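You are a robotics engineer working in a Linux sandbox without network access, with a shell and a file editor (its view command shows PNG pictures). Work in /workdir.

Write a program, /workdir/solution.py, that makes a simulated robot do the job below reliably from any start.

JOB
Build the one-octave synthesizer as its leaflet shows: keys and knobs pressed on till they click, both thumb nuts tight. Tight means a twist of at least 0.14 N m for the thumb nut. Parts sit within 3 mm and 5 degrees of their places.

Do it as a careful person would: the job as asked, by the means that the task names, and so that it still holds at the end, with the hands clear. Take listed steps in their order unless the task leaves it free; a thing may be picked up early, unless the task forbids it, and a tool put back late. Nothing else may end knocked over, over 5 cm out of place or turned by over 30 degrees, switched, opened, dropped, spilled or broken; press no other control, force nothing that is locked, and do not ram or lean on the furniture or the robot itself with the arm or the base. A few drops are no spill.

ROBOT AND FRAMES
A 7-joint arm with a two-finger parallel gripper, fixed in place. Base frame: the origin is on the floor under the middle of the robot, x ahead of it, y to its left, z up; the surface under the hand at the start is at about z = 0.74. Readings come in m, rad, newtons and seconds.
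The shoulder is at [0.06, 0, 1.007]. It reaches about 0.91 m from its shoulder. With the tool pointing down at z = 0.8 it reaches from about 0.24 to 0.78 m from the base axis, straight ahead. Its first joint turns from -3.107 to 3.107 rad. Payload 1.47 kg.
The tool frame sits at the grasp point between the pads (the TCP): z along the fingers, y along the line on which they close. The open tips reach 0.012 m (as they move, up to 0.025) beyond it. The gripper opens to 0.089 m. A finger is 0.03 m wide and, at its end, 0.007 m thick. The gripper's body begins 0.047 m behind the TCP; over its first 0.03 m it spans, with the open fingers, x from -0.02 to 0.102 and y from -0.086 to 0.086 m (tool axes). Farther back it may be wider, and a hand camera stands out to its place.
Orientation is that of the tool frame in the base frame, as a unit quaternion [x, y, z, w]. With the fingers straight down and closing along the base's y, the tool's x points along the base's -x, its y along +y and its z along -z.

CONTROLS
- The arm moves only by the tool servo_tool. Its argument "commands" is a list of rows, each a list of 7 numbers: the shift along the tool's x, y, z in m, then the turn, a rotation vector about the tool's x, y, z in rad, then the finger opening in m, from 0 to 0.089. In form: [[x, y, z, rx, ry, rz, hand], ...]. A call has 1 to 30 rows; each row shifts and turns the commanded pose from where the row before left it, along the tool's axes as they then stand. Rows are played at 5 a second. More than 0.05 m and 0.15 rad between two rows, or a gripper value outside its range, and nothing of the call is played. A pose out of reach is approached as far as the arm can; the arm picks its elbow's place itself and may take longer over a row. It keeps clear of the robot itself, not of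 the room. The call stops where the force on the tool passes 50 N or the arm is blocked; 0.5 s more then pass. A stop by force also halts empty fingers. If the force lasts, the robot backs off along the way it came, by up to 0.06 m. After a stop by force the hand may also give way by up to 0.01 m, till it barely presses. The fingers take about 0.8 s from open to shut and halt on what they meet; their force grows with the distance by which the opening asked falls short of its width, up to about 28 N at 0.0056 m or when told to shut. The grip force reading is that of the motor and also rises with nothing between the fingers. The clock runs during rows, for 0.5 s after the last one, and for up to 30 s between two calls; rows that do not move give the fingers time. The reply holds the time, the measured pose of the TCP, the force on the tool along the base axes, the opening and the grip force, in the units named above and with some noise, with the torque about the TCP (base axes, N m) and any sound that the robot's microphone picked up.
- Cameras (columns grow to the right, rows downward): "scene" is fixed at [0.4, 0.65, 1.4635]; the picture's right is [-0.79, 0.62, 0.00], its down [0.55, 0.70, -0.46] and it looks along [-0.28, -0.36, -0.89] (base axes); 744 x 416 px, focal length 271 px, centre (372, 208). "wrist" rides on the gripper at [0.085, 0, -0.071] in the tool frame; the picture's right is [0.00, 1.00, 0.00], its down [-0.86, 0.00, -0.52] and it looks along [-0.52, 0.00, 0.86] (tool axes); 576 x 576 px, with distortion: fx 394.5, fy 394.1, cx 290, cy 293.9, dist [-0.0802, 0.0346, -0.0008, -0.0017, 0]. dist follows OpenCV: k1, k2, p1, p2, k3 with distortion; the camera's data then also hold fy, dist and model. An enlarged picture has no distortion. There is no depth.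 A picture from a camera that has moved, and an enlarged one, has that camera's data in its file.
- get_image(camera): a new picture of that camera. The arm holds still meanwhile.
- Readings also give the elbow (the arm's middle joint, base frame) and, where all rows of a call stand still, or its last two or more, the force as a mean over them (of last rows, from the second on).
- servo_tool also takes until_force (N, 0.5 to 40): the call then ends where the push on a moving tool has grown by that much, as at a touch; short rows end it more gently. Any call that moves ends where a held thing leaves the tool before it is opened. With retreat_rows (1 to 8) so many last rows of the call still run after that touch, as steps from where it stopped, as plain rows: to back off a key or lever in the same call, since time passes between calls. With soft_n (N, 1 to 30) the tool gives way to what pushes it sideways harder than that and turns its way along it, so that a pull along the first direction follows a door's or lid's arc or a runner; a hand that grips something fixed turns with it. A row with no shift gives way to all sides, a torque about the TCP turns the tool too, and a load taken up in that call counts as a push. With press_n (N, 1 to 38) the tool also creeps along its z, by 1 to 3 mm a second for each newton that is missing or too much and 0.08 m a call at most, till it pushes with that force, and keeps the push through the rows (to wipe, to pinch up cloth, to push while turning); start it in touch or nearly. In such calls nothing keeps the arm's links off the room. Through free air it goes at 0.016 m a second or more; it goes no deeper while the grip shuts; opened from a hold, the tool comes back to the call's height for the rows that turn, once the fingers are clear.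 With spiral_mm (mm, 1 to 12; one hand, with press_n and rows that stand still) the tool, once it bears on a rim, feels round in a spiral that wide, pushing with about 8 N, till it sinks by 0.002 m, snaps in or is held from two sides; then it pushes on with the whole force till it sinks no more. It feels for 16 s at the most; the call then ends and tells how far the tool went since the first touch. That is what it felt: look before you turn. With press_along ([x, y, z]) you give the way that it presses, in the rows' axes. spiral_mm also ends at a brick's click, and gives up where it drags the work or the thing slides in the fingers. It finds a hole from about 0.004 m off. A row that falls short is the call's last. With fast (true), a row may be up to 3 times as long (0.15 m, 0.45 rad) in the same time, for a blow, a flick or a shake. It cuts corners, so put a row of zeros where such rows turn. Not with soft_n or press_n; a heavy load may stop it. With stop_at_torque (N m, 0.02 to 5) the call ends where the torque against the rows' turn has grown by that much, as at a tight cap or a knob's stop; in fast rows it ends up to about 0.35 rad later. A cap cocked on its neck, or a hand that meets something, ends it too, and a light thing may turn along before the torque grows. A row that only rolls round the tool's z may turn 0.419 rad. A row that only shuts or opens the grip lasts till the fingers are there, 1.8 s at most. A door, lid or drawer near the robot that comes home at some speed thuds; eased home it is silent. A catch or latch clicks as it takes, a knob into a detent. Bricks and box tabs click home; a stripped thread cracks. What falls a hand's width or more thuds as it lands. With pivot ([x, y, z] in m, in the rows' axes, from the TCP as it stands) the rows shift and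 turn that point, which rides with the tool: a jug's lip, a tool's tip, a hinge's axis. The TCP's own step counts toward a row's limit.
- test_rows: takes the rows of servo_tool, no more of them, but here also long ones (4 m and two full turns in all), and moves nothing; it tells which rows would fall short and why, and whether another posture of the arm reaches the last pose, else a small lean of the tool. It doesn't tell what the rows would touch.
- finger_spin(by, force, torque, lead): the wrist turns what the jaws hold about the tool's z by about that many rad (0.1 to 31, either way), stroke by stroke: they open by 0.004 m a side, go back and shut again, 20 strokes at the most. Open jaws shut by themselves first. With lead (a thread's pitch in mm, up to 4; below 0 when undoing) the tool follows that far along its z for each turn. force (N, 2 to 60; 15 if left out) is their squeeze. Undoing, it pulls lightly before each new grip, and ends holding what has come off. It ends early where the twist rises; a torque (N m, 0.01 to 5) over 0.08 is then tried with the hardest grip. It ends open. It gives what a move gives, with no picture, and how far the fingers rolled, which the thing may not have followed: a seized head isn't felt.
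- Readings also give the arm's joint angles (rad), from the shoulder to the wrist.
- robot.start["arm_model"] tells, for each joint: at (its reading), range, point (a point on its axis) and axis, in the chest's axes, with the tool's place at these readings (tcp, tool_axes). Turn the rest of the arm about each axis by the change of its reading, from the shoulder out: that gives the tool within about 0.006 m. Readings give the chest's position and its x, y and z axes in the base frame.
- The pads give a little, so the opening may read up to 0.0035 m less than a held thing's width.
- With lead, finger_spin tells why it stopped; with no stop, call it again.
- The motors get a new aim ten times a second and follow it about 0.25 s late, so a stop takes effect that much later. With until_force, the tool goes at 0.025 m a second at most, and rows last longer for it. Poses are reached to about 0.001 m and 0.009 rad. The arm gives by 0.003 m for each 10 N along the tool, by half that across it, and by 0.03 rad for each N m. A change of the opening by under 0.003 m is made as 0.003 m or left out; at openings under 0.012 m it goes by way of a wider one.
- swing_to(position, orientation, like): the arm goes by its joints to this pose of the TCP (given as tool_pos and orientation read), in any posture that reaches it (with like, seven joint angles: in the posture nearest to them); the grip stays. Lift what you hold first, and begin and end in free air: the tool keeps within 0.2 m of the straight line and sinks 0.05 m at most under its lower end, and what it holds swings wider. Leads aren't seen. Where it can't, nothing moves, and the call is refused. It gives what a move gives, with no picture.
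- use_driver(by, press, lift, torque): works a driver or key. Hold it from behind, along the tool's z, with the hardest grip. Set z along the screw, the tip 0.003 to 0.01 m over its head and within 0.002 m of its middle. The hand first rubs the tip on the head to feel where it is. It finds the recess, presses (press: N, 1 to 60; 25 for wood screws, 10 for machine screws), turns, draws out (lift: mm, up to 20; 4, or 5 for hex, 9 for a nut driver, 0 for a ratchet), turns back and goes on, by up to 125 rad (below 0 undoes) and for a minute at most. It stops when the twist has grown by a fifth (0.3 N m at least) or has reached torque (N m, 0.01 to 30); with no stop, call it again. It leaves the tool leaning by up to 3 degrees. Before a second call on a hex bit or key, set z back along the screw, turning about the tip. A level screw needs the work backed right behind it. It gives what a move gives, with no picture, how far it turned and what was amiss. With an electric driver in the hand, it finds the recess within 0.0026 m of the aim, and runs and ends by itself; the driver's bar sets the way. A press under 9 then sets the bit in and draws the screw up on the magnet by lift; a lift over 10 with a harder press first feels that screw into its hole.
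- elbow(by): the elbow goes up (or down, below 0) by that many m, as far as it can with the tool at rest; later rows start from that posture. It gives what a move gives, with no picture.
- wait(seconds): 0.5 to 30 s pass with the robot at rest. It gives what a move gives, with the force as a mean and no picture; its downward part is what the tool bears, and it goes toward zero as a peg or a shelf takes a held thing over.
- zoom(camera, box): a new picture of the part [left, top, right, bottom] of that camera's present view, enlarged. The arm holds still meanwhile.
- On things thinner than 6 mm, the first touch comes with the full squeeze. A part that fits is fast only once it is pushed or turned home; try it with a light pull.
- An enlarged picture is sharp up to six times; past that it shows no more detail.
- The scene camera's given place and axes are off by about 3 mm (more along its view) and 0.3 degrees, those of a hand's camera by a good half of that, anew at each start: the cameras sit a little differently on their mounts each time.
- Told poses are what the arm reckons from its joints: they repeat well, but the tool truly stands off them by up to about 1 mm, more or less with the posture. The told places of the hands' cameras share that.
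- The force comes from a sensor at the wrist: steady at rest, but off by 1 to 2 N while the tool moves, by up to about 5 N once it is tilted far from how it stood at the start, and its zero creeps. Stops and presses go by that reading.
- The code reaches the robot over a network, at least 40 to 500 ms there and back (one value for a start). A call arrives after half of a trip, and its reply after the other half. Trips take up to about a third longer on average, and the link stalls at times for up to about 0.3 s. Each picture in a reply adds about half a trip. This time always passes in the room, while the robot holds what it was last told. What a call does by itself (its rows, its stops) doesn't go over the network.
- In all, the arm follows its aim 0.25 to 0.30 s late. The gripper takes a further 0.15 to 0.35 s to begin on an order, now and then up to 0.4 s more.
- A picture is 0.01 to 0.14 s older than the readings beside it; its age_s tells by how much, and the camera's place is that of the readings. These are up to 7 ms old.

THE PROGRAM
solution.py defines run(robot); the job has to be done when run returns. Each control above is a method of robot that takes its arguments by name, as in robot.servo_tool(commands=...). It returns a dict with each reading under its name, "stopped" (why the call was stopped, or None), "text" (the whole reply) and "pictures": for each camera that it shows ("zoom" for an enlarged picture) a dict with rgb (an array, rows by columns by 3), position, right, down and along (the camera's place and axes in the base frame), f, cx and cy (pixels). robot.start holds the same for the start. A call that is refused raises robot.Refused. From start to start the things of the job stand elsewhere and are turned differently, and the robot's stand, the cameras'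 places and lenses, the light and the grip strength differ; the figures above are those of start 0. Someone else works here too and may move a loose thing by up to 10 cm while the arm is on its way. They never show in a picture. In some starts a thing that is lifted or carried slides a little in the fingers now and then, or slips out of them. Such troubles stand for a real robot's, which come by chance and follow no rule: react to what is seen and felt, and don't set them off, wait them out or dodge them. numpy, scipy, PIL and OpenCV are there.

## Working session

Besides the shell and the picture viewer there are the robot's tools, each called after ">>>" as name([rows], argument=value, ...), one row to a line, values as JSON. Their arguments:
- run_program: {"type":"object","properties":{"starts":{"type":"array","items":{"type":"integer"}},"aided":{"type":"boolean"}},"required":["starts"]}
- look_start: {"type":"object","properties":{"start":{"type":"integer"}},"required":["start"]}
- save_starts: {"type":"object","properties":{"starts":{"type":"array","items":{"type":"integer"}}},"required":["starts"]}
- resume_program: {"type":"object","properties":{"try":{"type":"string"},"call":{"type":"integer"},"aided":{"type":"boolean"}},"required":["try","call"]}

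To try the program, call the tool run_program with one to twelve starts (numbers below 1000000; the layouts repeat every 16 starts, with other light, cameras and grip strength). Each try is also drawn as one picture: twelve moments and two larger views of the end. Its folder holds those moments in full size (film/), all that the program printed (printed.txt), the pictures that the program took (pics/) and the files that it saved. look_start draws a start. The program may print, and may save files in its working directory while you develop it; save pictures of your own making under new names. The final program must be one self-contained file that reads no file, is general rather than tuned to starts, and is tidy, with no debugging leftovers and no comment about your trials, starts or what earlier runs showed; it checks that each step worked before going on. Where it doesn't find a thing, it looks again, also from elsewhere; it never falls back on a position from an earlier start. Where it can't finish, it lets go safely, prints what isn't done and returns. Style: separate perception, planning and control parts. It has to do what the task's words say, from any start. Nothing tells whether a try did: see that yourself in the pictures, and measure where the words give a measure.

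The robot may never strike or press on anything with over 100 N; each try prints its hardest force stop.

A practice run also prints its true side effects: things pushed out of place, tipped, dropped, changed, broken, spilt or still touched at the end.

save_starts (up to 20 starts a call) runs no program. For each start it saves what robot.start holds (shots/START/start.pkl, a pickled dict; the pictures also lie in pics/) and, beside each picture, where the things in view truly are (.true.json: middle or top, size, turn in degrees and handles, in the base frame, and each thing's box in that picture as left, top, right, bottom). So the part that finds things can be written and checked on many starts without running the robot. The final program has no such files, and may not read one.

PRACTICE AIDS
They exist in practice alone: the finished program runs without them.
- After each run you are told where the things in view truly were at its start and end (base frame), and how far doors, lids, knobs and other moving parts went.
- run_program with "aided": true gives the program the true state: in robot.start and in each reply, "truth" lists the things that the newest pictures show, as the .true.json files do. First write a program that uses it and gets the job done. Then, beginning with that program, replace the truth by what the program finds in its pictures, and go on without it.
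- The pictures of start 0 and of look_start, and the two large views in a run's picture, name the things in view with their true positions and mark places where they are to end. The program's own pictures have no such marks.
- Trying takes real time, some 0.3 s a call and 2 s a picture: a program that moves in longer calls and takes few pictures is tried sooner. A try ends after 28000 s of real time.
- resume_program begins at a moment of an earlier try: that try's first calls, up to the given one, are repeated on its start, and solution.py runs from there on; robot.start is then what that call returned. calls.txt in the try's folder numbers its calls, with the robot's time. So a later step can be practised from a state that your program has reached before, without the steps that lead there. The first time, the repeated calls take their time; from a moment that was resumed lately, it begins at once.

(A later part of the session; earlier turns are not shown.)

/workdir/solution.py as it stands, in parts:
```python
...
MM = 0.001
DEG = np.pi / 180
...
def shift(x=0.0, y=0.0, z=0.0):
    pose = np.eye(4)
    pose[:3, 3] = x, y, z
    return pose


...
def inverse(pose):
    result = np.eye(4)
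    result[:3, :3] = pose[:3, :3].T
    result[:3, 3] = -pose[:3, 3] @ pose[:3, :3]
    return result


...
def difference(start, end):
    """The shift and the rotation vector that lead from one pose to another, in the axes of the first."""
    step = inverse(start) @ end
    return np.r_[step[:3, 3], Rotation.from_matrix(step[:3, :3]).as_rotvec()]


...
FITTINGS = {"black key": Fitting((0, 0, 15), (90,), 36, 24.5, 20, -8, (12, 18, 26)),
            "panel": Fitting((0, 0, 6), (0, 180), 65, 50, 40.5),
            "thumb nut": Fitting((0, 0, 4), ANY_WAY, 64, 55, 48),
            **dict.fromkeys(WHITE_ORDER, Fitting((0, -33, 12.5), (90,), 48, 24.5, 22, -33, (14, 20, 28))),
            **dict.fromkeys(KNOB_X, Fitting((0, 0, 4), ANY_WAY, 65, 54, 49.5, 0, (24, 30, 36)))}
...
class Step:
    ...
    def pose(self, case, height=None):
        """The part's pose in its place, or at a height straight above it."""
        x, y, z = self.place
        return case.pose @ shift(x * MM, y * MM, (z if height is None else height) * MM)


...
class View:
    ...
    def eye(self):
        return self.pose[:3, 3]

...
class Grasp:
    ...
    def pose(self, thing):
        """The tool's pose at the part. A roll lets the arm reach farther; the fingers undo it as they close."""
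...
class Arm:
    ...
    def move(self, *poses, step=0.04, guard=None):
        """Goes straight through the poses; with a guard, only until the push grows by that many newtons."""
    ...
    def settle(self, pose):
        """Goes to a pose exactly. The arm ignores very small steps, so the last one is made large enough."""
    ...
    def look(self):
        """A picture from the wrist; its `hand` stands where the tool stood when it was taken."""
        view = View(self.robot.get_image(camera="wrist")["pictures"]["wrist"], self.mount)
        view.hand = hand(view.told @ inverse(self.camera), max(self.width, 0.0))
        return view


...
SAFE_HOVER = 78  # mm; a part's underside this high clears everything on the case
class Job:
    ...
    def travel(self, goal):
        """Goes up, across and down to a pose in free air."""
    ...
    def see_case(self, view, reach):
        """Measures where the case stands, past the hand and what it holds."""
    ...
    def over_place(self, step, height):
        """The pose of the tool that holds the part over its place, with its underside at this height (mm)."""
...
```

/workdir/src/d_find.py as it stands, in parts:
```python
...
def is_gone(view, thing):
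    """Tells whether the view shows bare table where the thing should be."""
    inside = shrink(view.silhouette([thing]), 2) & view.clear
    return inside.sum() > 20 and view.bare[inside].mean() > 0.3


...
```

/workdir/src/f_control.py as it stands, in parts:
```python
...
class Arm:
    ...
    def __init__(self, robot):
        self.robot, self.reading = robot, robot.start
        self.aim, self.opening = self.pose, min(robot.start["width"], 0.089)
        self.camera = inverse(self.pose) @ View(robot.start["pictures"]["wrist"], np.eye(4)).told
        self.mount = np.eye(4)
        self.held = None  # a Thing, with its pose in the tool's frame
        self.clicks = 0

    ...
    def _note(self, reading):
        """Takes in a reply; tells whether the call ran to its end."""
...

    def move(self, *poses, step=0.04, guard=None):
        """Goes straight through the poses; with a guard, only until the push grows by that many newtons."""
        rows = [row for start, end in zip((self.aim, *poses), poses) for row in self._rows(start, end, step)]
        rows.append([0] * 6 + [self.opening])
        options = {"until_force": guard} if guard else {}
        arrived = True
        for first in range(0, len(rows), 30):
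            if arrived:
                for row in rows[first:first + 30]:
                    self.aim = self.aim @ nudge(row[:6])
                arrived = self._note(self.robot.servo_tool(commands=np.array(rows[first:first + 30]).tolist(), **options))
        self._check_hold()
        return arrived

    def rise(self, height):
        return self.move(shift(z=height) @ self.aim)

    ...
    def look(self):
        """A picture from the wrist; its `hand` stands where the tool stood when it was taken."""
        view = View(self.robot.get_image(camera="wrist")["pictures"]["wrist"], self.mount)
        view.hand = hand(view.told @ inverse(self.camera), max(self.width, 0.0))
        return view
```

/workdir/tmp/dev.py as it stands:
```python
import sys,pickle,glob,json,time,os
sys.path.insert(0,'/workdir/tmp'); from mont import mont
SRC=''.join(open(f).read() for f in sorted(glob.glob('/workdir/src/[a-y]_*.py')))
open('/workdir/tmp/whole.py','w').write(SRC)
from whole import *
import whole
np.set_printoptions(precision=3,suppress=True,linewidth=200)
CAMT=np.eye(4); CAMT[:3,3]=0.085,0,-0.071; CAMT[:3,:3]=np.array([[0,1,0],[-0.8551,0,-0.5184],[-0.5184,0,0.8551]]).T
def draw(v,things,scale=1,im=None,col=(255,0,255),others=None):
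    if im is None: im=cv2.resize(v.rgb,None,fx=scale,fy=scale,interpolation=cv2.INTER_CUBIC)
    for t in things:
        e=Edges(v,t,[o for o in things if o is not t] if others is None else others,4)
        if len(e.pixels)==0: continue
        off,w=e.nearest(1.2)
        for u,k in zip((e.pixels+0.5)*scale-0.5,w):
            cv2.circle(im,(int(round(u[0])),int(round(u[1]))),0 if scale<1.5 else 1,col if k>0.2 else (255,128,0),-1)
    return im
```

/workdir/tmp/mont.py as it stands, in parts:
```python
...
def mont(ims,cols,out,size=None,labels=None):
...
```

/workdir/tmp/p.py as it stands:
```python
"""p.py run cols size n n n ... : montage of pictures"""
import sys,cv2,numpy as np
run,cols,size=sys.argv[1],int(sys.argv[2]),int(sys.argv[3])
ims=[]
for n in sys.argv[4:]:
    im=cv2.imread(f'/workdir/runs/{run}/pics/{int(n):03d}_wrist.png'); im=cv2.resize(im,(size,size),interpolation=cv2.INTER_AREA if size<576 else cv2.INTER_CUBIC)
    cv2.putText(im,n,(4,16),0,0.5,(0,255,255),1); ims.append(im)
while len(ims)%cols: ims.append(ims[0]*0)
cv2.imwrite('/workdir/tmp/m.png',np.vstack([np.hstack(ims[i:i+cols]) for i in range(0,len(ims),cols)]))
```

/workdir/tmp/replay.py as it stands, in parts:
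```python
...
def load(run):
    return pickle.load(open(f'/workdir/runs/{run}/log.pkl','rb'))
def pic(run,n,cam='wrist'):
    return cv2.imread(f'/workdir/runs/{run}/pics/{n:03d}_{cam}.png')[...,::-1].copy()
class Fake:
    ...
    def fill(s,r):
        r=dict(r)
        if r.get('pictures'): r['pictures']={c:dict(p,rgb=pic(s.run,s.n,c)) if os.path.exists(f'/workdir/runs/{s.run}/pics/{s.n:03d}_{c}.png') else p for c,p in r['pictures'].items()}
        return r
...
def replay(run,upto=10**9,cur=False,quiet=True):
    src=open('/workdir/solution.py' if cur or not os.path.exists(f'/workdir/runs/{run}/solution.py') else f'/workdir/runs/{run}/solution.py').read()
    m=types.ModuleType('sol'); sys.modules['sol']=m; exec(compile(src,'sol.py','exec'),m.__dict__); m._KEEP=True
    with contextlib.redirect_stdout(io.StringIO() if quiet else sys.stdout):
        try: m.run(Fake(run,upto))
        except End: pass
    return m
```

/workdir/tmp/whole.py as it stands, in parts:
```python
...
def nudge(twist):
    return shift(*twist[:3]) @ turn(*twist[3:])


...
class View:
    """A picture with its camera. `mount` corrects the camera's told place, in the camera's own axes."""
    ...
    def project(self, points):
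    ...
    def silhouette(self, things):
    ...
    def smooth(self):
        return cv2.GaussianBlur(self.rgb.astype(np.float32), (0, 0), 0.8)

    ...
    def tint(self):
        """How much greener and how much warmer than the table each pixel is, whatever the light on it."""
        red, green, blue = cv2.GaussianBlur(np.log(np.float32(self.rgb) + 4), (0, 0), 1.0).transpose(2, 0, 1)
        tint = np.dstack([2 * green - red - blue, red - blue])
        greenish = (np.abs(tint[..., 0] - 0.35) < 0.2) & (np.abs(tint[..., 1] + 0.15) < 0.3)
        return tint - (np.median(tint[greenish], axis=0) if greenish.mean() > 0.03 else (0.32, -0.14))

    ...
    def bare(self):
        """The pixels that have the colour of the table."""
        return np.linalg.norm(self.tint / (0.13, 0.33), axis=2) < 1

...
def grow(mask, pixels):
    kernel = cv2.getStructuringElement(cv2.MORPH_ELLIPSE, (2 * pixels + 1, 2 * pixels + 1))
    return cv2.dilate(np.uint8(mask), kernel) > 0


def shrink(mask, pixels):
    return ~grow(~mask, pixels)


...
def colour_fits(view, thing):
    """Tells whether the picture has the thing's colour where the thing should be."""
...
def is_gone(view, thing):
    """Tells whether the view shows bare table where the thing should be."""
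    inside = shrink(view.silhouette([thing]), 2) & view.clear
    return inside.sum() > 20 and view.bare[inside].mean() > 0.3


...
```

View /workdir/tmp/m.png

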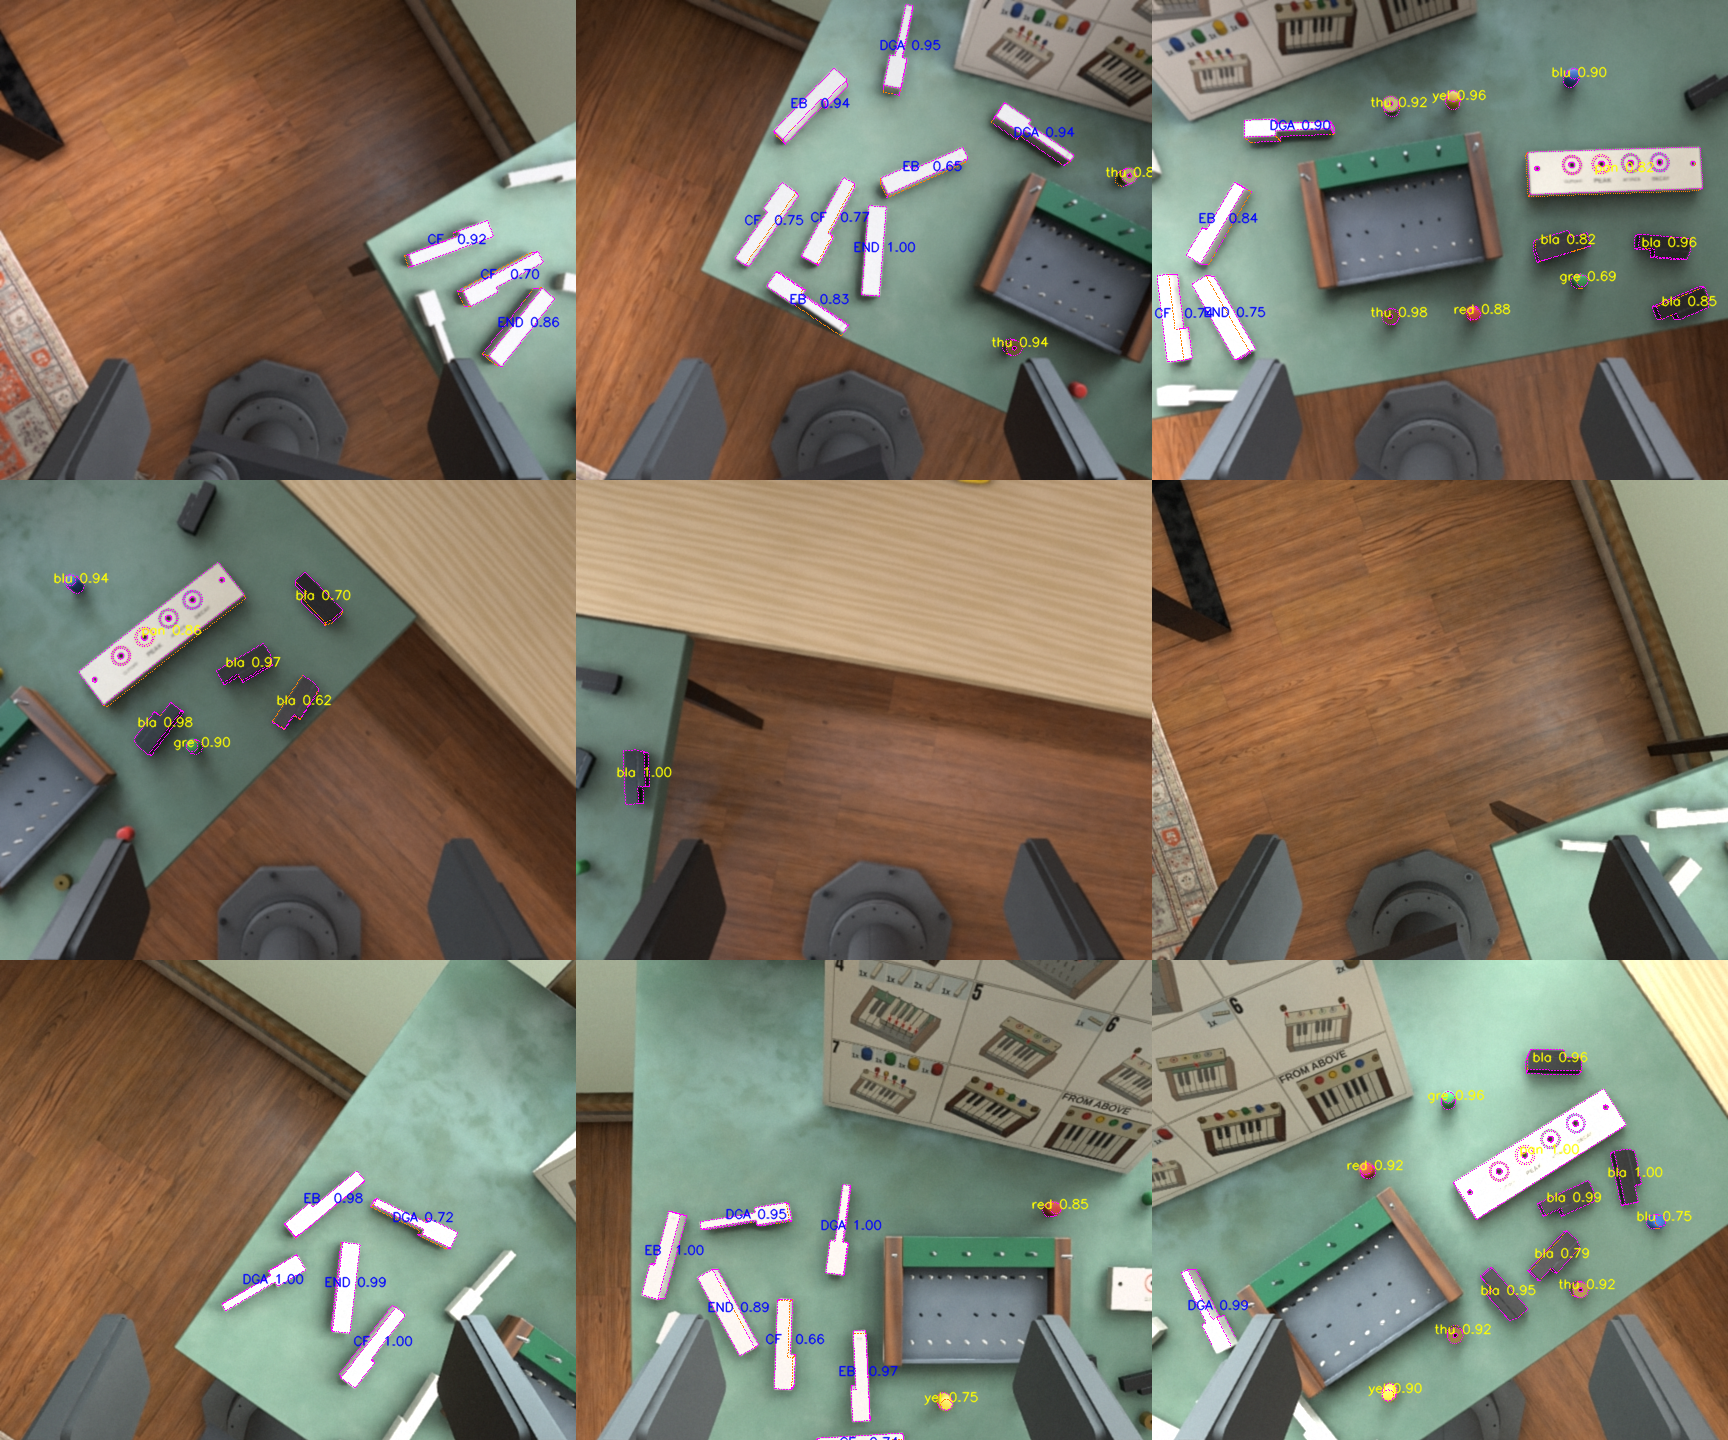

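```bash
cd /workdir && python3 - <<'E'
s=open('tmp/replay.py').read()
s=s.replace('''def pic(run,n,cam='wrist'):
    return cv2.imread(f'/workdir/runs/{run}/pics/{n:03d}_{cam}.png')[...,::-1].copy()''','''import functools
@functools.cache
def index(run):
    log=[e for e in load(run) if not isinstance(e[2],str)]
    ns=[n for n,e in enumerate(log) if 'wrist' in (e[2].get('pictures') or {})]
    fs=sorted(glob.glob(f'/workdir/runs/{run}/pics/*_wrist.png'),key=lambda f:int(os.path.basename(f).split('_')[0]))
    if len(ns)!=len(fs): print('pics',len(ns),len(fs))
    return dict(zip(ns,fs))
def calls(run): return [e for e in load(run) if not isinstance(e[2],str)]
def pic(run,n):
    ix=index(run); n=max(k for k in ix if k<=n)
    return cv2.imread(ix[n])[...,::-1].copy()''')
s=s.replace('''{c:dict(p,rgb=pic(s.run,s.n,c)) if os.path.exists(f'/workdir/runs/{s.run}/pics/{s.n:03d}_{c}.png') else p for''','''{c:dict(p,rgb=pic(s.run,s.n)) if c=='wrist' else p for''')
open('tmp/replay.py','w').write(s)
s=open('tmp/p.py').read()
s=s.replace("import sys,cv2,numpy as np","import sys,cv2,numpy as np\nfrom replay import pic").replace("cv2.imread(f'/workdir/runs/{run}/pics/{int(n):03d}_wrist.png')","pic(run,int(n))[...,::-1].copy()")
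open('tmp/p.py','w').write(s)
E
python3 tmp/p.py 013_start0 3 420 292 77 81 124 136 172
```

```text
(no output)
```

View /workdir/tmp/m.png

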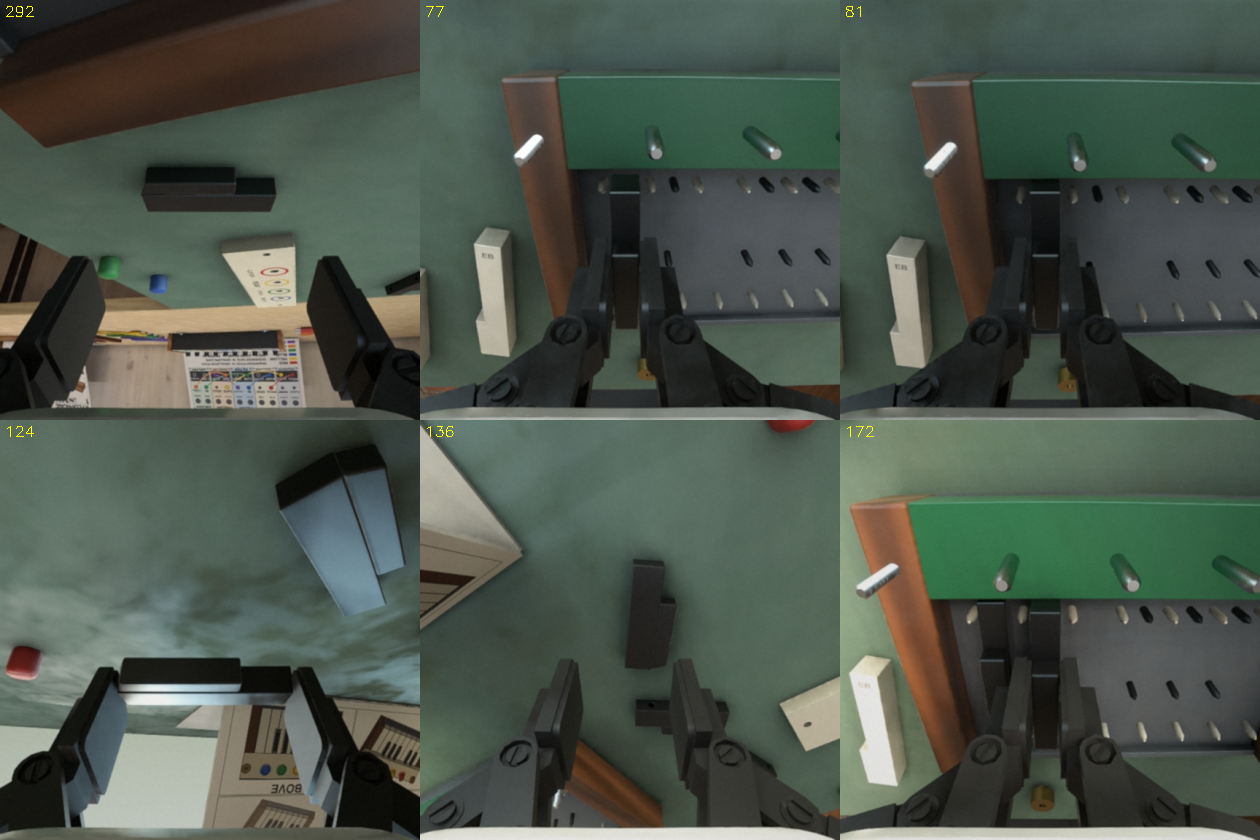

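```bash
cd /workdir && cat > tmp/t5.py <<'E'
from replay import *
m=replay('013_start0',296)
for n,who,v,t,r,o in m.FITS:
    if who=='inspect':
        th=r.thing
        inside=m.shrink(v.silhouette([th]),1)&v.clear
        around=m.grow(inside,20)&~m.grow(inside,6)&v.bare
        print(n,round(r.support,2),np.median(v.tint[inside],axis=0),np.median(v.smooth[inside],axis=0),np.median(v.smooth[around],axis=0),v.bare[inside].mean(),m.colour_fits(v,th),m.is_gone(v,th))
E
time python3 tmp/t5.py; python3 - <<'E'
import json
print(json.dumps(json.load(open('/workdir/shots/0/pics/000_wrist.true.json')))[:900])
E
```

```text
51 0.95 [-0.14490914 -0.09285069] [41.380276 48.037144 50.689583] [58.647213 71.56199  63.892853] 0.27474972191323693 True False
67 0.84 [-0.18264747 -0.16760778] [49.892776 58.269104 62.362343] [56.124912 68.07583  60.992794] 0.08565601631543168 True False
113 0.08 [0.00833297 0.019382  ] [70.03863 85.31426 74.60389] [68.70192  84.08276  73.692215] 0.997176618216041 True True
119 0.94 [-0.15710473 -0.0828445 ] [71.45766  84.286545 89.613266] [ 90.28641 109.46759 101.08109] 0.22675483214649034 True False
136 0.34 [-0.0005548  -0.03011107] [59.26909  72.88207  63.781376] [68.58422  83.11699  71.874146] 0.957247828991316 True True
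142 0.88 [-0.13688278 -0.13298607] [61.91935  75.20094  80.747284] [80.00092 98.06398 90.68045] 0.3097336270779091 True False
158 0.9 [-0.26633513  0.00727749] [31.764935 33.698196 33.996986] [53.27378 65.34245 59.99622] 0.06155218554861731 True False
209 0.95 [-0.29619932  0.14407706] [36.780457 35.38077  32.665367] [68.60621 83.61372 71.53728] 0.0635522256500661 True False
225 0.92 [-0.16429901 -0.12126923] [77.8634   90.794846 95.38631 ] [ 88.16204 106.21406  96.43755] 0.23312570203206373 True False
244 0.95 [-0.3000555   0.09773898] [36.267715 35.052532 32.699085] [60.032825 73.04947  61.55928 ] 0.06845965770171149 True False
276 0.94 [-0.32631922  0.1269598 ] [37.864075 36.298885 33.634045] [62.726555 75.22     63.565563] 0.057937554969217236 True False
292 0.92 [-0.28310633  0.08491862] [38.09626  36.543922 34.17922 ] [76.287476 92.85701  80.0718  ] 0.3539392736654098 True True
{"time_s": 0.0, "things": [{"name": "knob panel", "centre": [0.607, 0.066, 0.746], "size": [0.235, 0.056, 0.012], "yaw": -45.0, "tilt": 0, "foot_top_z": [0.74, 0.752], "box": [-5, 412, 55, 481]}, {"name": "black piano key", "centre": [0.47, 0.176, 0.746], "size": [0.012, 0.072, 0.028], "yaw": 155.0, "tilt": 90, "foot_top_z": [0.74, 0.752], "box": [56, 372, 79, 394]}, {"name": "black piano key", "centre": [0.521, 0.247, 0.746], "size": [0.012, 0.072, 0.028], "yaw": -167.0, "tilt": 90, "foot_top_z": [0.74, 0.752], "box": [139, 404, 168, 424]}, {"name": "black piano key", "centre": [0.554, 0.316, 0.746], "size": [0.012, 0.072, 0.028], "yaw": -115.0, "tilt": 90, "foot_top_z": [0.74, 0.752], "box": [173, 413, 209, 449]}, {"name": "black piano key", "centre": [0.768, 0.143, 0.746], "size": [0.012, 0.072, 0.028], "yaw": 33.0, "tilt": 90, "foot_top_z": [0.74, 0.752], "box": [110, 493, 133, 513]}
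real	1m28.411s
user	1m44.792s
sys	0m0.791s
```

```bash
cd /workdir && sed -i 's/view.bare\[inside\].mean() > 0.3/view.bare[inside].mean() > 0.6/' src/d_find.py && cat > build.py <<'E'
import glob,sys
files=sorted(glob.glob('/workdir/src/[a-y]_*.py'))+([] if 'final' in sys.argv else ['/workdir/src/z_dev.py'])+[a for a in sys.argv[1:] if a.endswith('.py')]
open('/workdir/solution.py','w').write(''.join(open(f).read() for f in files))
E
cat > tmp/e1.py <<'E'

class _Stop(Exception): pass
def _probe(self, step):
    arm, fitting = self.arm, FITTINGS[step.kind]
    self.travel(self.over_place(step, SAFE_HOVER))
    view = arm.look(); self.see_case(view, 0.007)
    arm.settle(self.over_place(step, 31))
    view = arm.look(); self.see_case(view, 0.002)
    offs = [(0,0)]+[(0,y) for y in (-.4,.4,-.8,.8,-1.2,1.2,-1.6,1.6,-2,-2.4)]+[(x,0) for x in (-.4,.4,-.8,.8,-1.2,1.2,-1.6,1.6,-2,2)]
    for dx, dy in offs:
        aside = shift(*self.world.case.pose[:3, :3] @ (dx * MM, dy * MM, 0))
        arm.settle(aside @ self.over_place(step, 31))
        arm.move(aside @ self.over_place(step, 21), step=0.0005, guard=1.5)
        part = inverse(step.pose(self.world.case,0)) @ arm.pose @ arm.held.pose
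        print('PROBE', dx, dy, np.round(part[:3,3]*1000,2), np.round(difference(np.eye(4),part)[3:]/DEG,2), arm.reading['ft_force'], bool(arm.reading['stopped']))
        arm.move(aside @ self.over_place(step, 31), step=0.004)
    arm.look()
    raise _Stop()
Job.lower_into_place = _probe
E
python3 build.py tmp/e1.py
```

```text
(no output)
```

>>> run_program(starts=[0], aided=true)

```text
start 0: the program ran to its end; ended at 302 s after 168 calls; force stops 0; side effects: oct black4 is still touched; picture: runs/014_start0/film.png
truly, at the start (base frame, m): knob panel middle [0.607, 0.066, 0.746], turned -45.0 degrees; black piano key middle [0.47, 0.176, 0.746], turned 155.0 degrees; black piano key middle [0.521, 0.247, 0.746], turned -167.0 degrees; black piano key middle [0.554, 0.316, 0.746], turned -115.0 degrees; black piano key middle [0.768, 0.143, 0.746], turned 33.0 degrees; black piano key middle [0.348, 0.176, 0.746], turned -66.0 degrees; white cf piano key middle [0.062, 0.656, 0.749], turned -86.0 degrees; white dga piano key middle [0.071, 0.537, 0.749], turned 149.0 degrees; white eb piano key middle [0.188, 0.439, 0.749], turned -56.0 degrees; white cf piano key middle [-0.038, 0.544, 0.749], turned -50.0 degrees; white dga piano key middle [0.169, 0.725, 0.749], turned 49.0 degrees; white dga piano key middle [0.333, 0.592, 0.749], turned -160.0 degrees; white eb piano key middle [0.249, 0.668, 0.749], turned -51.0 degrees; white end piano key middle [0.111, 0.474, 0.749], turned -65.0 degrees; thumb nut middle [0.205, 0.294, 0.747], turned -45.0 degrees; thumb nut middle [0.182, 0.538, 0.747], turned -133.0 degrees
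truly, at the end (base frame, m): knob panel middle [0.607, 0.066, 0.746], turned -45.0 degrees; black piano key middle [0.47, 0.176, 0.746], turned 155.0 degrees; black piano key middle [0.521, 0.247, 0.746], turned -167.0 degrees; black piano key middle [0.554, 0.316, 0.746], turned -115.0 degrees; black piano key middle [0.768, 0.143, 0.746], turned 33.0 degrees; black piano key middle [0.31, 0.422, 0.786], turned -46.0 degrees; white cf piano key middle [0.062, 0.656, 0.749], turned -86.0 degrees; white dga piano key middle [0.071, 0.537, 0.749], turned 149.0 degrees; white eb piano key middle [0.188, 0.439, 0.749], turned -56.0 degrees; white cf piano key middle [-0.038, 0.544, 0.749], turned -50.0 degrees; white dga piano key middle [0.169, 0.725, 0.749], turned 49.0 degrees; white dga piano key middle [0.333, 0.592, 0.749], turned -160.0 degrees; white eb piano key middle [0.249, 0.668, 0.749], turned -51.0 degrees; white end piano key middle [0.111, 0.474, 0.749], turned -65.0 degrees; thumb nut middle [0.205, 0.294, 0.747], turned -45.0 degrees; thumb nut middle [0.182, 0.538, 0.747], turned -133.0 degrees
PROBE -1.6 0 [-2.14 -0.24 31.31] [ 0.03 -0.05 -0.02] [0.0, -0.2, 0.1] False | PROBE 1.6 0 [ 0.94 -0.21 31.11] [-0.03  0.1   0.08] [-0.2, -0.2, -0.1] False | PROBE -2 0 [-1.68  0.51 31.31] [0.18 0.01 0.08] [-0.5, -0.1, -0.1] False | PROBE 2 0 [ 1.61 -0.35 31.01] [ 0.07  0.06 -0.02] [-0.2, 0.1, 0.0] False | Traceback (most recent call last): | <run_path>._Stop |  | cpu 64.605592173
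```

```bash
cd /workdir && grep -E "PROBE|fit" runs/014_start0/out.txt | cut -c1-150 | tail -32
```

```text
    fit #25 calibrate case s0.80 mm[ 1.  -5.3 -2.2] deg[-0.   0.  -0.2]
    fit #51 inspect black key s0.95 mm[0.2 1.6 0. ] deg[0.  0.  0.7]
    fit #56 see_held black key s0.86 mm[ 0.3  0.7 -0.3] deg[0.  0.4 0.2]
    fit #56 see_held black key s0.86 mm[ 1.6  0.7 -1.8] deg[0.1 0.8 0.4]
    fit #67 inspect black key s0.89 mm[-2.   1.8  0. ] deg[0.  0.  0.8]
    fit #72 see_held black key s0.87 mm[ 0.2  1.  -0.1] deg[ 0.1 -0.4 -0.3]
    fit #72 see_held black key s0.87 mm[0.3 0.5 1.6] deg[ 0.1 -5.5  0.4]
    fit #75 see_case case s0.75 mm[ 0.2 -0.2 -0.1] deg[0. 0. 0.]
    fit #77 see_case case s0.69 mm[-0.1  0.1 -0.1] deg[ 0.  0. -0.]
PROBE 0 0 [ 0.06 -0.31 26.71] [ 0.03 -0.05 -0.02] [-1.1, -1.2, 0.0] False
PROBE 0 -0.4 [-0.2   0.29 27.81] [ 0.18  0.01 -0.02] [-1.0, -0.7, 0.4] False
PROBE 0 0.4 [ 0.23  0.72 28.71] [ 0.18  0.01 -0.02] [-0.4, 0.2, -0.2] False
PROBE 0 -0.8 [ 0.31 -1.05 25.72] [-0.12 -0.11  0.08] [0.8, -1.6, 0.0] False
PROBE 0 0.8 [ 0.41 -0.66 31.21] [ 0.03 -0.05 -0.02] [-0.6, 0.2, 0.6] False
PROBE 0 -1.2 [ 0.34 -0.73 31.21] [ 0.03 -0.05 -0.02] [-0.7, -0.5, -0.2] False
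PROBE 0 1.2 [ 0.76  1.25 31.21] [ 0.03 -0.05 -0.02] [-0.6, 0.2, 0.0] False
PROBE 0 -1.6 [-0.09 -1.9  29.01] [0.07 0.05 0.08] [-0.6, -0.3, 0.1] False
PROBE 0 1.6 [-0.08  1.81 31.21] [ 0.03 -0.05 -0.28] [-0.5, 0.0, -0.1] False
PROBE 0 -2 [ 0.34 -1.72 29.21] [ 0.03 -0.05 -0.02] [-1.0, -0.7, 0.7] False
PROBE 0 -2.4 [ 0.05 -2.01 28.81] [ 0.03 -0.05 -0.02] [-0.3, 0.1, 0.3] False
PROBE -0.4 0 [-0.3  -0.24 31.21] [ 0.03 -0.05 -0.13] [-0.1, -0.4, 0.4] False
PROBE 0.4 0 [ 1.01 -0.81 30.81] [-0.08 -0.01 -0.02] [-0.6, -1.0, -0.2] False
PROBE -0.8 0 [-0.47  0.68 31.21] [-0.08 -0.01 -0.02] [-0.2, 0.1, 0.1] False
PROBE 0.8 0 [ 0.38  0.25 31.11] [-0.08 -0.01 -0.02] [-0.1, 0.2, -0.1] False
PROBE -1.2 0 [-0.97 -0.38 31.01] [-0.08 -0.01  0.13] [-0.2, -0.1, -0.1] False
PROBE 1.2 0 [ 1.44 -0.1  31.21] [-0.08 -0.01 -0.02] [-0.2, 0.4, 0.1] False
PROBE -1.6 0 [-2.14 -0.24 31.31] [ 0.03 -0.05 -0.02] [0.0, -0.2, 0.1] False
PROBE 1.6 0 [ 0.94 -0.21 31.11] [-0.03  0.1   0.08] [-0.2, -0.2, -0.1] False
PROBE -2 0 [-1.68  0.51 31.31] [0.18 0.01 0.08] [-0.5, -0.1, -0.1] False
PROBE 2 0 [ 1.61 -0.35 31.01] [ 0.07  0.06 -0.02] [-0.2, 0.1, 0.0] False
    self.fit_part(step)
  File "solution.py", line 1426, in fit_part
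```

```bash
cd /workdir && python3 - <<'E'
import sys; sys.path.insert(0,'tmp')
from replay import *
L=calls('014_start0')
for n in range(76,104):
    nm,k,r=L[n]
    print(n,nm,len(k.get('commands',[])),k.get('until_force'),r.get('t'),r.get('tool_pos'),r.get('ft_force'),r.get('stopped'),[x for x in r if x not in ('t','tool_pos','orientation','ft_force','moment','width','grip_force','joint angles','elbow','stopped','pictures','truth','chest position','chest axes')])
E
```

```text
76 servo_tool 4 None 156.1 [0.3074, 0.4224, 0.8119] [-0.3, -0.1, -0.1] None ["joints allow a turn about the tool's z of"]
77 get_image 0 None None None None None ['taken']
78 servo_tool 3 None 158.2 [0.3076, 0.4228, 0.8123] [-0.1, -0.2, -0.4] None ["joints allow a turn about the tool's z of"]
79 servo_tool 22 1.5 161.1 [0.3073, 0.4222, 0.8078] [-0.9, -0.9, 0.4] stopped in row 10: the force on the tool changed by as much as was asked; the commanded pose now lies on the row's line, as far along as the tool got ["joints allow a turn about the tool's z of", 'stopped in row 10']
80 wait 0 None 163.0 [0.3073, 0.4222, 0.8078] [-1.1, -1.2, 0.0] None ['mean force']
81 servo_tool 3 None 164.4 [0.3076, 0.4229, 0.8126] [-0.5, -0.4, -0.5] None ["joints allow a turn about the tool's z of"]
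82 servo_tool 3 None 165.9 [0.3076, 0.4227, 0.8116] [0.0, 0.0, -0.2] None ["joints allow a turn about the tool's z of"]
83 servo_tool 21 1.5 168.6 [0.3075, 0.4227, 0.8089] [-0.9, -0.7, 0.5] stopped in row 9: the force on the tool changed by as much as was asked; the commanded pose now lies on the row's line, as far along as the tool got ["joints allow a turn about the tool's z of", 'stopped in row 9']
84 wait 0 None 170.5 [0.3075, 0.4227, 0.8089] [-1.0, -0.7, 0.4] None ['mean force']
85 servo_tool 2 None 171.8 [0.3071, 0.4219, 0.8119] [-0.3, 0.0, -0.3] None ["joints allow a turn about the tool's z of"]
86 servo_tool 3 None 173.2 [0.3082, 0.4225, 0.8116] [-0.4, 0.0, 0.1] None ["joints allow a turn about the tool's z of"]
87 servo_tool 22 1.5 175.6 [0.308, 0.4225, 0.8095] [-0.2, 0.3, -0.1] stopped in row 7: the force on the tool changed by as much as was asked; the commanded pose now lies on the row's line, as far along as the tool got ["joints allow a turn about the tool's z of", 'stopped in row 7']
88 wait 0 None 177.5 [0.3081, 0.4227, 0.8098] [-0.4, 0.2, -0.2] None ['mean force']
89 servo_tool 2 None 178.8 [0.3082, 0.4225, 0.8122] [0.0, 0.1, 0.1] None ["joints allow a turn about the tool's z of"]
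90 servo_tool 3 None 180.3 [0.3066, 0.4217, 0.8119] [0.0, 0.1, -0.3] None ["joints allow a turn about the tool's z of"]
91 servo_tool 22 1.5 183.6 [0.307, 0.4215, 0.8067] [0.7, -1.2, 0.1] stopped in row 13: the force on the tool changed by as much as was asked; the commanded pose now lies on the row's line, as far along as the tool got ["joints allow a turn about the tool's z of", 'stopped in row 13']
92 wait 0 None 185.5 [0.307, 0.4216, 0.8068] [0.8, -1.6, 0.0] None ['mean force']
93 servo_tool 3 None 187.0 [0.3067, 0.4219, 0.8128] [-0.1, -0.1, -0.3] None ["joints allow a turn about the tool's z of"]
94 servo_tool 3 None 188.5 [0.3085, 0.4243, 0.8151] [-0.2, -0.6, 3.7] None ["joints allow a turn about the tool's z of"]
95 servo_tool 3 None 189.9 [0.3086, 0.423, 0.8149] [-1.0, -1.7, 7.3] None ["joints allow a turn about the tool's z of"]
96 servo_tool 3 None 191.4 [0.3078, 0.4226, 0.8122] [-2.3, -3.4, 9.3] None ["joints allow a turn about the tool's z of"]
97 servo_tool 22 1.5 192.8 [0.3078, 0.4223, 0.8122] [-0.7, -0.4, 0.2] stopped in row 3: the force on the tool changed by as much as was asked; the commanded pose now lies on the row's line, as far along as the tool got ["joints allow a turn about the tool's z of", 'stopped in row 3']
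98 wait 0 None 194.7 [0.3073, 0.4217, 0.8123] [-0.6, 0.2, 0.6] None ['mean force']
99 servo_tool 2 None 195.9 [0.3079, 0.4226, 0.8124] [-1.2, -0.4, 1.1] None ["joints allow a turn about the tool's z of"]
100 servo_tool 3 None 197.3 [0.3058, 0.4213, 0.8119] [-0.2, 0.2, -0.3] None ["joints allow a turn about the tool's z of"]
101 servo_tool 3 None 198.8 [0.3072, 0.4217, 0.8124] [-0.5, -0.1, -0.2] None ["joints allow a turn about the tool's z of"]
102 servo_tool 22 1.5 200.2 [0.3072, 0.4217, 0.8122] [-0.4, -0.4, -0.3] stopped in row 3: the force on the tool changed by as much as was asked; the commanded pose now lies on the row's line, as far along as the tool got ["joints allow a turn about the tool's z of", 'stopped in row 3']
103 wait 0 None 202.1 [0.3072, 0.4217, 0.8123] [-0.7, -0.5, -0.2] None ['mean force']
```

```bash
cd /workdir && cat > tmp/t6.py <<'E'
from replay import *
from dev import draw,mont
import whole
m=replay('014_start0',78)
out=[]
def crop(v,things,c,half=70,s=5,g=0.6):
    im=cv2.resize(v.rgb,None,fx=s,fy=s,interpolation=cv2.INTER_CUBIC)
    im=np.uint8(255*(im/255.)**g)
    im=draw(v,things,s,im)
    return im[(c[1]-half)*s:(c[1]+half)*s,(c[0]-half)*s:(c[0]+half)*s]
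F={}
for n,who,v,t,r,o in m.FITS:
    F.setdefault((n,who),(v,r,o))
v,r,o=F[67,'inspect']; out.append(crop(v,[r.thing],np.int32(v.project(r.thing.centre)),100,4))
v,r,o=F[72,'see_held']; out.append(crop(v,[r.thing],(290,330),100,4))
v,r,o=F[77,'see_case']; out.append(crop(v,[r.thing]+list(o),(290,290),100,4))
mont(out,3,'tmp/m.png',600)
print(m._REC.n, m.difference(np.eye(4),m.inverse(v.told)@v.pose)*1000)
for n,e in enumerate(calls('014_start0')[:78]):
    if n in (67,72,75,77): print(n,[ (t['name'],t['centre'],t['yaw'],t['tilt']) for t in e[2]['truth'] if 'black' in t['name']])
for k in F:
    if k[0]>60: print(k,F[k][1].thing.centre*1000)
E
python3 tmp/t6.py
```

```text
78 [ 3.03   1.324 -3.303 -3.617 -1.263 -0.105]
67 [('black piano key', [0.47, 0.176, 0.746], 155.0, 90), ('black piano key', [0.521, 0.247, 0.746], -167.0, 90), ('black piano key', [0.554, 0.316, 0.746], -115.0, 90), ('black piano key', [0.768, 0.143, 0.746], 33.0, 90), ('black piano key', [0.301, 0.208, 0.754], 161.0, 0)]
72 [('black piano key', [0.47, 0.176, 0.746], 155.0, 90), ('black piano key', [0.521, 0.247, 0.746], -167.0, 90), ('black piano key', [0.554, 0.316, 0.746], -115.0, 90), ('black piano key', [0.768, 0.143, 0.746], 33.0, 90), ('black piano key', [0.301, 0.209, 0.789], 161.0, 0)]
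75 [('black piano key', [0.47, 0.176, 0.746], 155.0, 90), ('black piano key', [0.521, 0.247, 0.746], -167.0, 90), ('black piano key', [0.554, 0.316, 0.746], -115.0, 90), ('black piano key', [0.768, 0.143, 0.746], 33.0, 90), ('black piano key', [0.309, 0.423, 0.833], -46.0, 0)]
77 [('black piano key', [0.47, 0.176, 0.746], 155.0, 90), ('black piano key', [0.521, 0.247, 0.746], -167.0, 90), ('black piano key', [0.554, 0.316, 0.746], -115.0, 90), ('black piano key', [0.768, 0.143, 0.746], 33.0, 90), ('black piano key', [0.308, 0.423, 0.786], -46.0, 0)]
(67, 'inspect') [301.512 209.557 754.2  ]
(72, 'see_held') [300.97  209.843 789.261]
(75, 'see_case') [354.383 367.995 769.878]
(77, 'see_case') [354.398 368.167 769.734]
```

View /workdir/tmp/m.png

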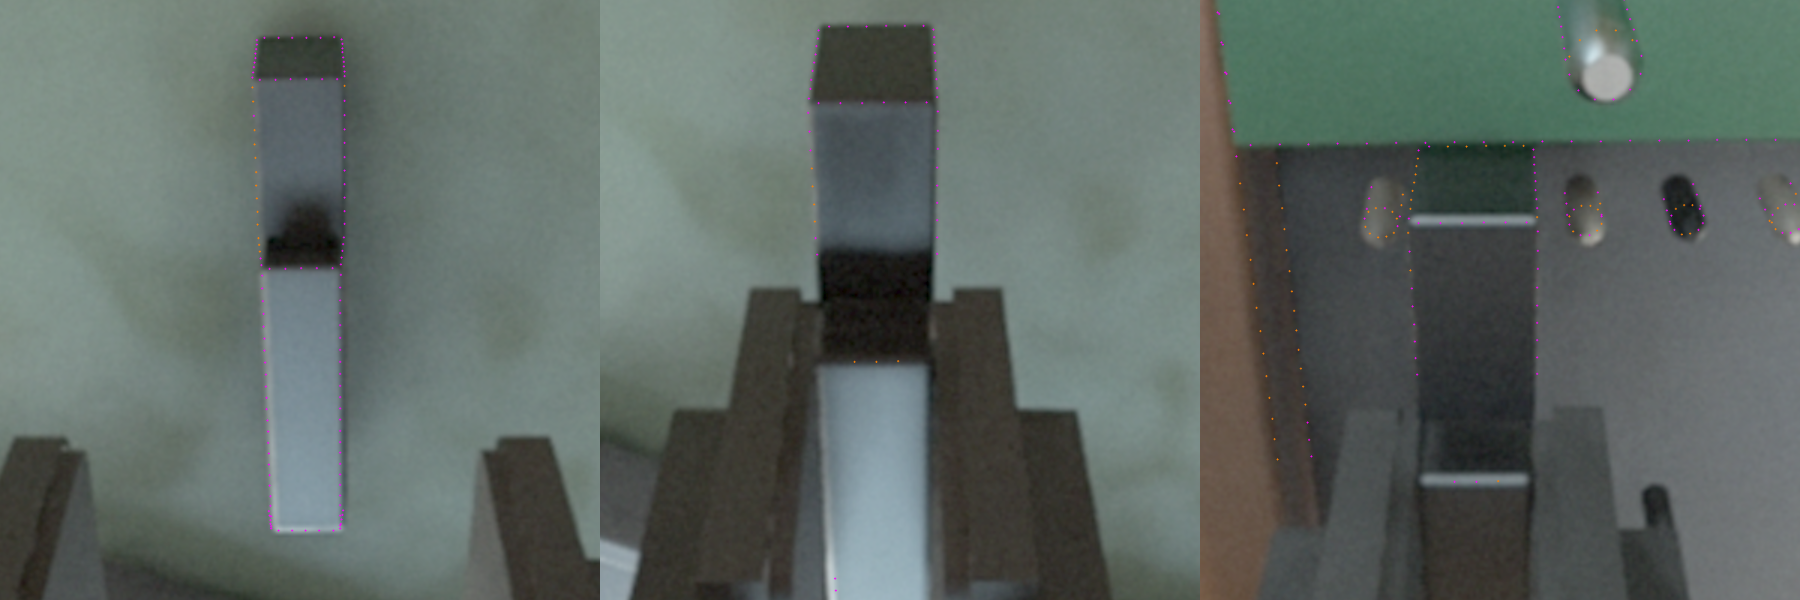

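```bash
cd /workdir && cat > tmp/t7.py <<'E'
from replay import *
import whole
from whole import *
np.set_printoptions(precision=3,suppress=True,linewidth=200)
L=calls('014_start0')
def P(r):
    pose=shift(*r['tool_pos']); pose[:3,:3]=Rotation.from_quat(r['orientation']).as_matrix(); return pose
print({k:v for k,v in L[0][2]['pictures']['wrist'].items()}); print(L[0][2]['orientation'])
last=None
for n,(nm,k,r) in enumerate(L[:80]):
    if 'tool_pos' in r: last=P(r)
    if 'wrist' in (r.get('pictures') or {}):
        p=r['pictures']['wrist']; v=View(dict(p,rgb=np.zeros((576,576,3))),np.eye(4))
        c=inverse(last)@v.told
        if n==0: c0=c
        print(n,c[:3,3]*1000,difference(c0,c)[3:]*1000,p.get('age_s'))
E
python3 tmp/t7.py
```

```text
{'position': array([0.067, 0.468, 1.146]), 'right': array([0.001, 1.   , 0.   ]), 'down': array([ 0.855, -0.   ,  0.518]), 'along': array([ 0.518, -0.   , -0.855]), 'f': 394.5, 'cx': 290.0, 'cy': 293.9, 'fy': 394.1, 'dist': array([-0.08 ,  0.035, -0.001, -0.002,  0.   ]), 'model': 'radial', 'age_s': 0.05}
[0.0, 1.0, 0.0, 0.001]
0 [ 84.957   0.4   -71.67 ] [0. 0. 0.] 0.05
3 [ 85.734  -0.067 -71.401] [ 0.071  0.282 -2.499] 0.057
5 [ 86.71   -0.196 -71.716] [-0.566  0.571  9.187] 0.041
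7 [ 86.224  -0.209 -71.203] [-1.059 -0.499 -0.019] 0.041
9 [ 86.219  -0.065 -70.996] [-5.098  4.745  6.396] 0.048
11 [ 85.434  -0.316 -71.999] [ 0.423  0.719 -1.169] 0.032
13 [ 85.743  -0.224 -71.681] [-0.523 -1.171 -0.928] 0.035
15 [ 86.146   0.249 -71.288] [-0.886 -0.993 -2.755] 0.03
17 [ 85.599   0.099 -71.59 ] [-0.955  1.25  -2.993] 0.051
19 [ 85.539   0.271 -71.32 ] [-0.333 -0.275  0.394] 0.038
21 [ 85.457   0.006 -71.669] [0.48  0.301 0.572] 0.051
23 [ 85.18   -0.22  -71.545] [-0.255  1.188 -2.346] 0.055
25 [ 84.823  -0.012 -70.768] [ 7.363  3.12  -0.003] 0.052
28 [ 85.94   -0.288 -71.063] [-1.949 -1.36  -2.554] 0.056
30 [ 85.913   0.357 -71.61 ] [ 1.351 -1.816 -0.71 ] 0.037
32 [ 85.433   0.392 -71.257] [-0.83  -1.124  0.134] 0.054
34 [ 85.82    0.172 -71.412] [-0.072 -0.655 -0.348] 0.027
36 [ 86.068  -0.079 -71.396] [-0.556  1.434 -1.21 ] 0.044
38 [ 85.766   0.507 -71.556] [ 0.876  0.57  -0.947] 0.055
40 [ 85.498  -1.29  -71.65 ] [ 2.25   3.468 -1.726] 0.055
42 [ 85.828  -0.315 -71.639] [ 0.349 -2.731 -3.017] 0.029
44 [ 85.672  -0.351 -71.234] [-0.447  0.437 -0.655] 0.029
46 [ 85.375  -1.111 -71.739] [ 0.83   3.057 -2.775] 0.026
48 [ 85.685  -1.223 -71.197] [ 0.252  3.185 -0.86 ] 0.056
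51 [ 84.823  -0.314 -71.895] [-0.806 -2.657  2.294] 0.047
56 [ 84.039   0.059 -71.392] [-0.636 -0.763 -0.328] 0.038
67 [ 84.802   0.089 -71.961] [-0.911 -0.056 -0.559] 0.044
72 [ 84.47    0.018 -71.736] [-0.572  0.676 -1.933] 0.055
75 [ 85.475   0.334 -72.125] [ 0.826 -0.393  1.484] 0.025
77 [ 85.168  -0.275 -71.964] [0.326 2.533 0.17 ] 0.039
```

```bash
cd /workdir && python3 - <<'E'
import sys; sys.path.insert(0,'tmp')
from replay import *
L=calls('014_start0')
for n in (0,67,72,77):
    p=L[n][2]['pictures']['wrist']; print(n,p['position'].tolist(),p['right'].tolist(),p['down'].tolist(),p['along'].tolist(),[ (k,v) for k,v in L[n][2].items() if k not in('pictures','truth','arm_model')])
for n in (66,71,76): print(L[n][2]['tool_pos'],L[n][2]['orientation'],L[n][2]['joint angles'])
E
cat runs/014_start0/pics/000_wrist.json; ls runs/014_start0/pics/*wrist.json | tail -2 | head -1 | xargs cat
```

```text
0 [0.0674, 0.4676, 1.1458] [0.0006, 1.0, 0.0] [0.8551, -0.0004, 0.5184] [0.5184, -0.0003, -0.8551] [('stopped', None), ('t', 0.0), ('tool_pos', [0.1525, 0.4672, 1.0743]), ('orientation', [0.0, 1.0, 0.0, 0.001]), ('ft_force', [0.0, 0.0, 0.0]), ('moment', [0.0, 0.0, 0.0]), ('width', 0.0889), ('grip_force', 0.1), ('joint angles', [1.37, -0.009, 0.007, 1.744, -0.002, 1.407, -1.765]), ('elbow', [0.07, 0.049, 1.3001]), ('chest position', [0.0001, 0.0001, 1.007]), ('chest axes', [[1.0, -0.0002, 0.0], [0.0002, 1.0, 0.0], [0.0, 0.0, 1.0]])]
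67 [0.2743, 0.128, 0.9027] [-0.9399, 0.3413, 0.0008] [0.2927, 0.805, 0.5161] [0.1755, 0.4853, -0.8565] [('stopped', None), ('taken', '')]
72 [0.2732, 0.1293, 0.887] [-0.9429, 0.333, 0.0001] [0.2846, 0.8057, 0.5196] [0.1731, 0.4899, -0.8544] [('stopped', None), ('taken', '')]
77 [0.3677, 0.4819, 0.8844] [0.7002, -0.7139, 0.0026] [-0.6146, -0.6009, 0.511] [-0.3632, -0.3595, -0.8596] [('stopped', None), ('taken', '')]
[0.3032, 0.2076, 0.8306] [-0.574, 0.819, 0.0, -0.001] [0.693, -0.26, 0.016, 2.752, 0.007, 0.651, 2.621]
[0.3015, 0.2091, 0.8155] [-0.577, 0.817, 0.001, 0.001] [0.682, -0.215, 0.033, 2.768, 0.016, 0.585, 2.613]
[0.3074, 0.4224, 0.8119] [0.926, 0.378, 0.003, -0.001] [1.014, 0.29, 0.03, 2.161, -0.019, 0.686, 0.281]
{"position": [0.0674, 0.4676, 1.1458], "right": [0.0006, 1.0, 0.0], "down": [0.8551, -0.0004, 0.5184], "along": [0.5184, -0.0003, -0.8551], "f": 394.5, "cx": 290.0, "cy": 293.9, "fy": 394.1, "dist": [-0.0802, 0.0346, -0.0008, -0.0017, 0], "model": "radial", "age_s": 0.05}{"position": [0.3677, 0.4819, 0.8844], "right": [0.7002, -0.7139, 0.0026], "down": [-0.6146, -0.6009, 0.511], "along": [-0.3632, -0.3595, -0.8596], "f": 394.5, "cx": 290.0, "cy": 293.9, "fy": 394.1, "dist": [-0.0802, 0.0346, -0.0008, -0.0017, 0], "model": "radial", "age_s": 0.039}
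```

```bash
cd /workdir && python3 - <<'E'
s=open('src/f_control.py').read()
s=s.replace('''        self.camera = inverse(self.pose) @ View(robot.start["pictures"]["wrist"], np.eye(4)).told
''','''        self.camera = inverse(self.pose) @ View(robot.start["pictures"]["wrist"], np.eye(4)).told
        self.looks = 0
''')
s=s.replace('''        view = View(self.robot.get_image(camera="wrist")["pictures"]["wrist"], self.mount)
''','''        self._note(self.robot.wait(seconds=0.5))
        view = View(self.robot.get_image(camera="wrist")["pictures"]["wrist"], self.mount)
        self.looks += 1  # the camera's told place on the tool is averaged over all pictures
        self.camera = self.camera @ nudge(difference(self.camera, inverse(self.pose) @ view.told) / self.looks)
''')
s=s.replace('''    def move(self, *poses, step=0.04, guard=None):''','''    def move(self, *poses, step=0.04, guard=None, soft=None):''')
s=s.replace('''        options = {"until_force": guard} if guard else {}''','''        options = {name: value for name, value in (("until_force", guard), ("soft_n", soft)) if value}''')
open('src/f_control.py','w').write(s)
E
cat > tmp/e1.py <<'E'

class _Stop(Exception): pass
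def _probe(self, step):
    arm, fitting = self.arm, FITTINGS[step.kind]
    print('CAM', arm.camera[:3,3]*1000)
    self.travel(self.over_place(step, SAFE_HOVER))
    view = arm.look(); self.see_case(view, 0.007)
    arm.settle(self.over_place(step, 36))
    view = arm.look(); self.see_case(view, 0.002)
    offs = [(0,0),(0,-.8),(0,.8),(.8,0),(-.8,0),(0,-1.5),(1.5,0),(-1.5,0)]
    for soft,guard in ((1.5,5),(None,7)):
      for dx, dy in offs:
        aside = shift(*self.world.case.pose[:3, :3] @ (dx * MM, dy * MM, 0))
        arm.settle(aside @ self.over_place(step, 37))
        p0 = inverse(step.pose(self.world.case,0)) @ arm.pose @ arm.held.pose
        ok = arm.move(aside @ self.over_place(step, 21), step=0.002, guard=guard, soft=soft)
        part = inverse(step.pose(self.world.case,0)) @ arm.pose @ arm.held.pose
        print('PROBE', soft, dx, dy, np.round(p0[:2,3]*1000,2), np.round(part[:3,3]*1000,2), np.round(difference(np.eye(4),part)[3:]/DEG,2), np.round(arm.reading['ft_force']@self.world.case.pose[:3,:3],1), ok)
        arm.aim = arm.pose
        arm.rise(0.037-part[2,3])
      arm.look()
    raise _Stop()
Job.lower_into_place = _probe
E
python3 build.py tmp/e1.py
```

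```text
(no output)
```

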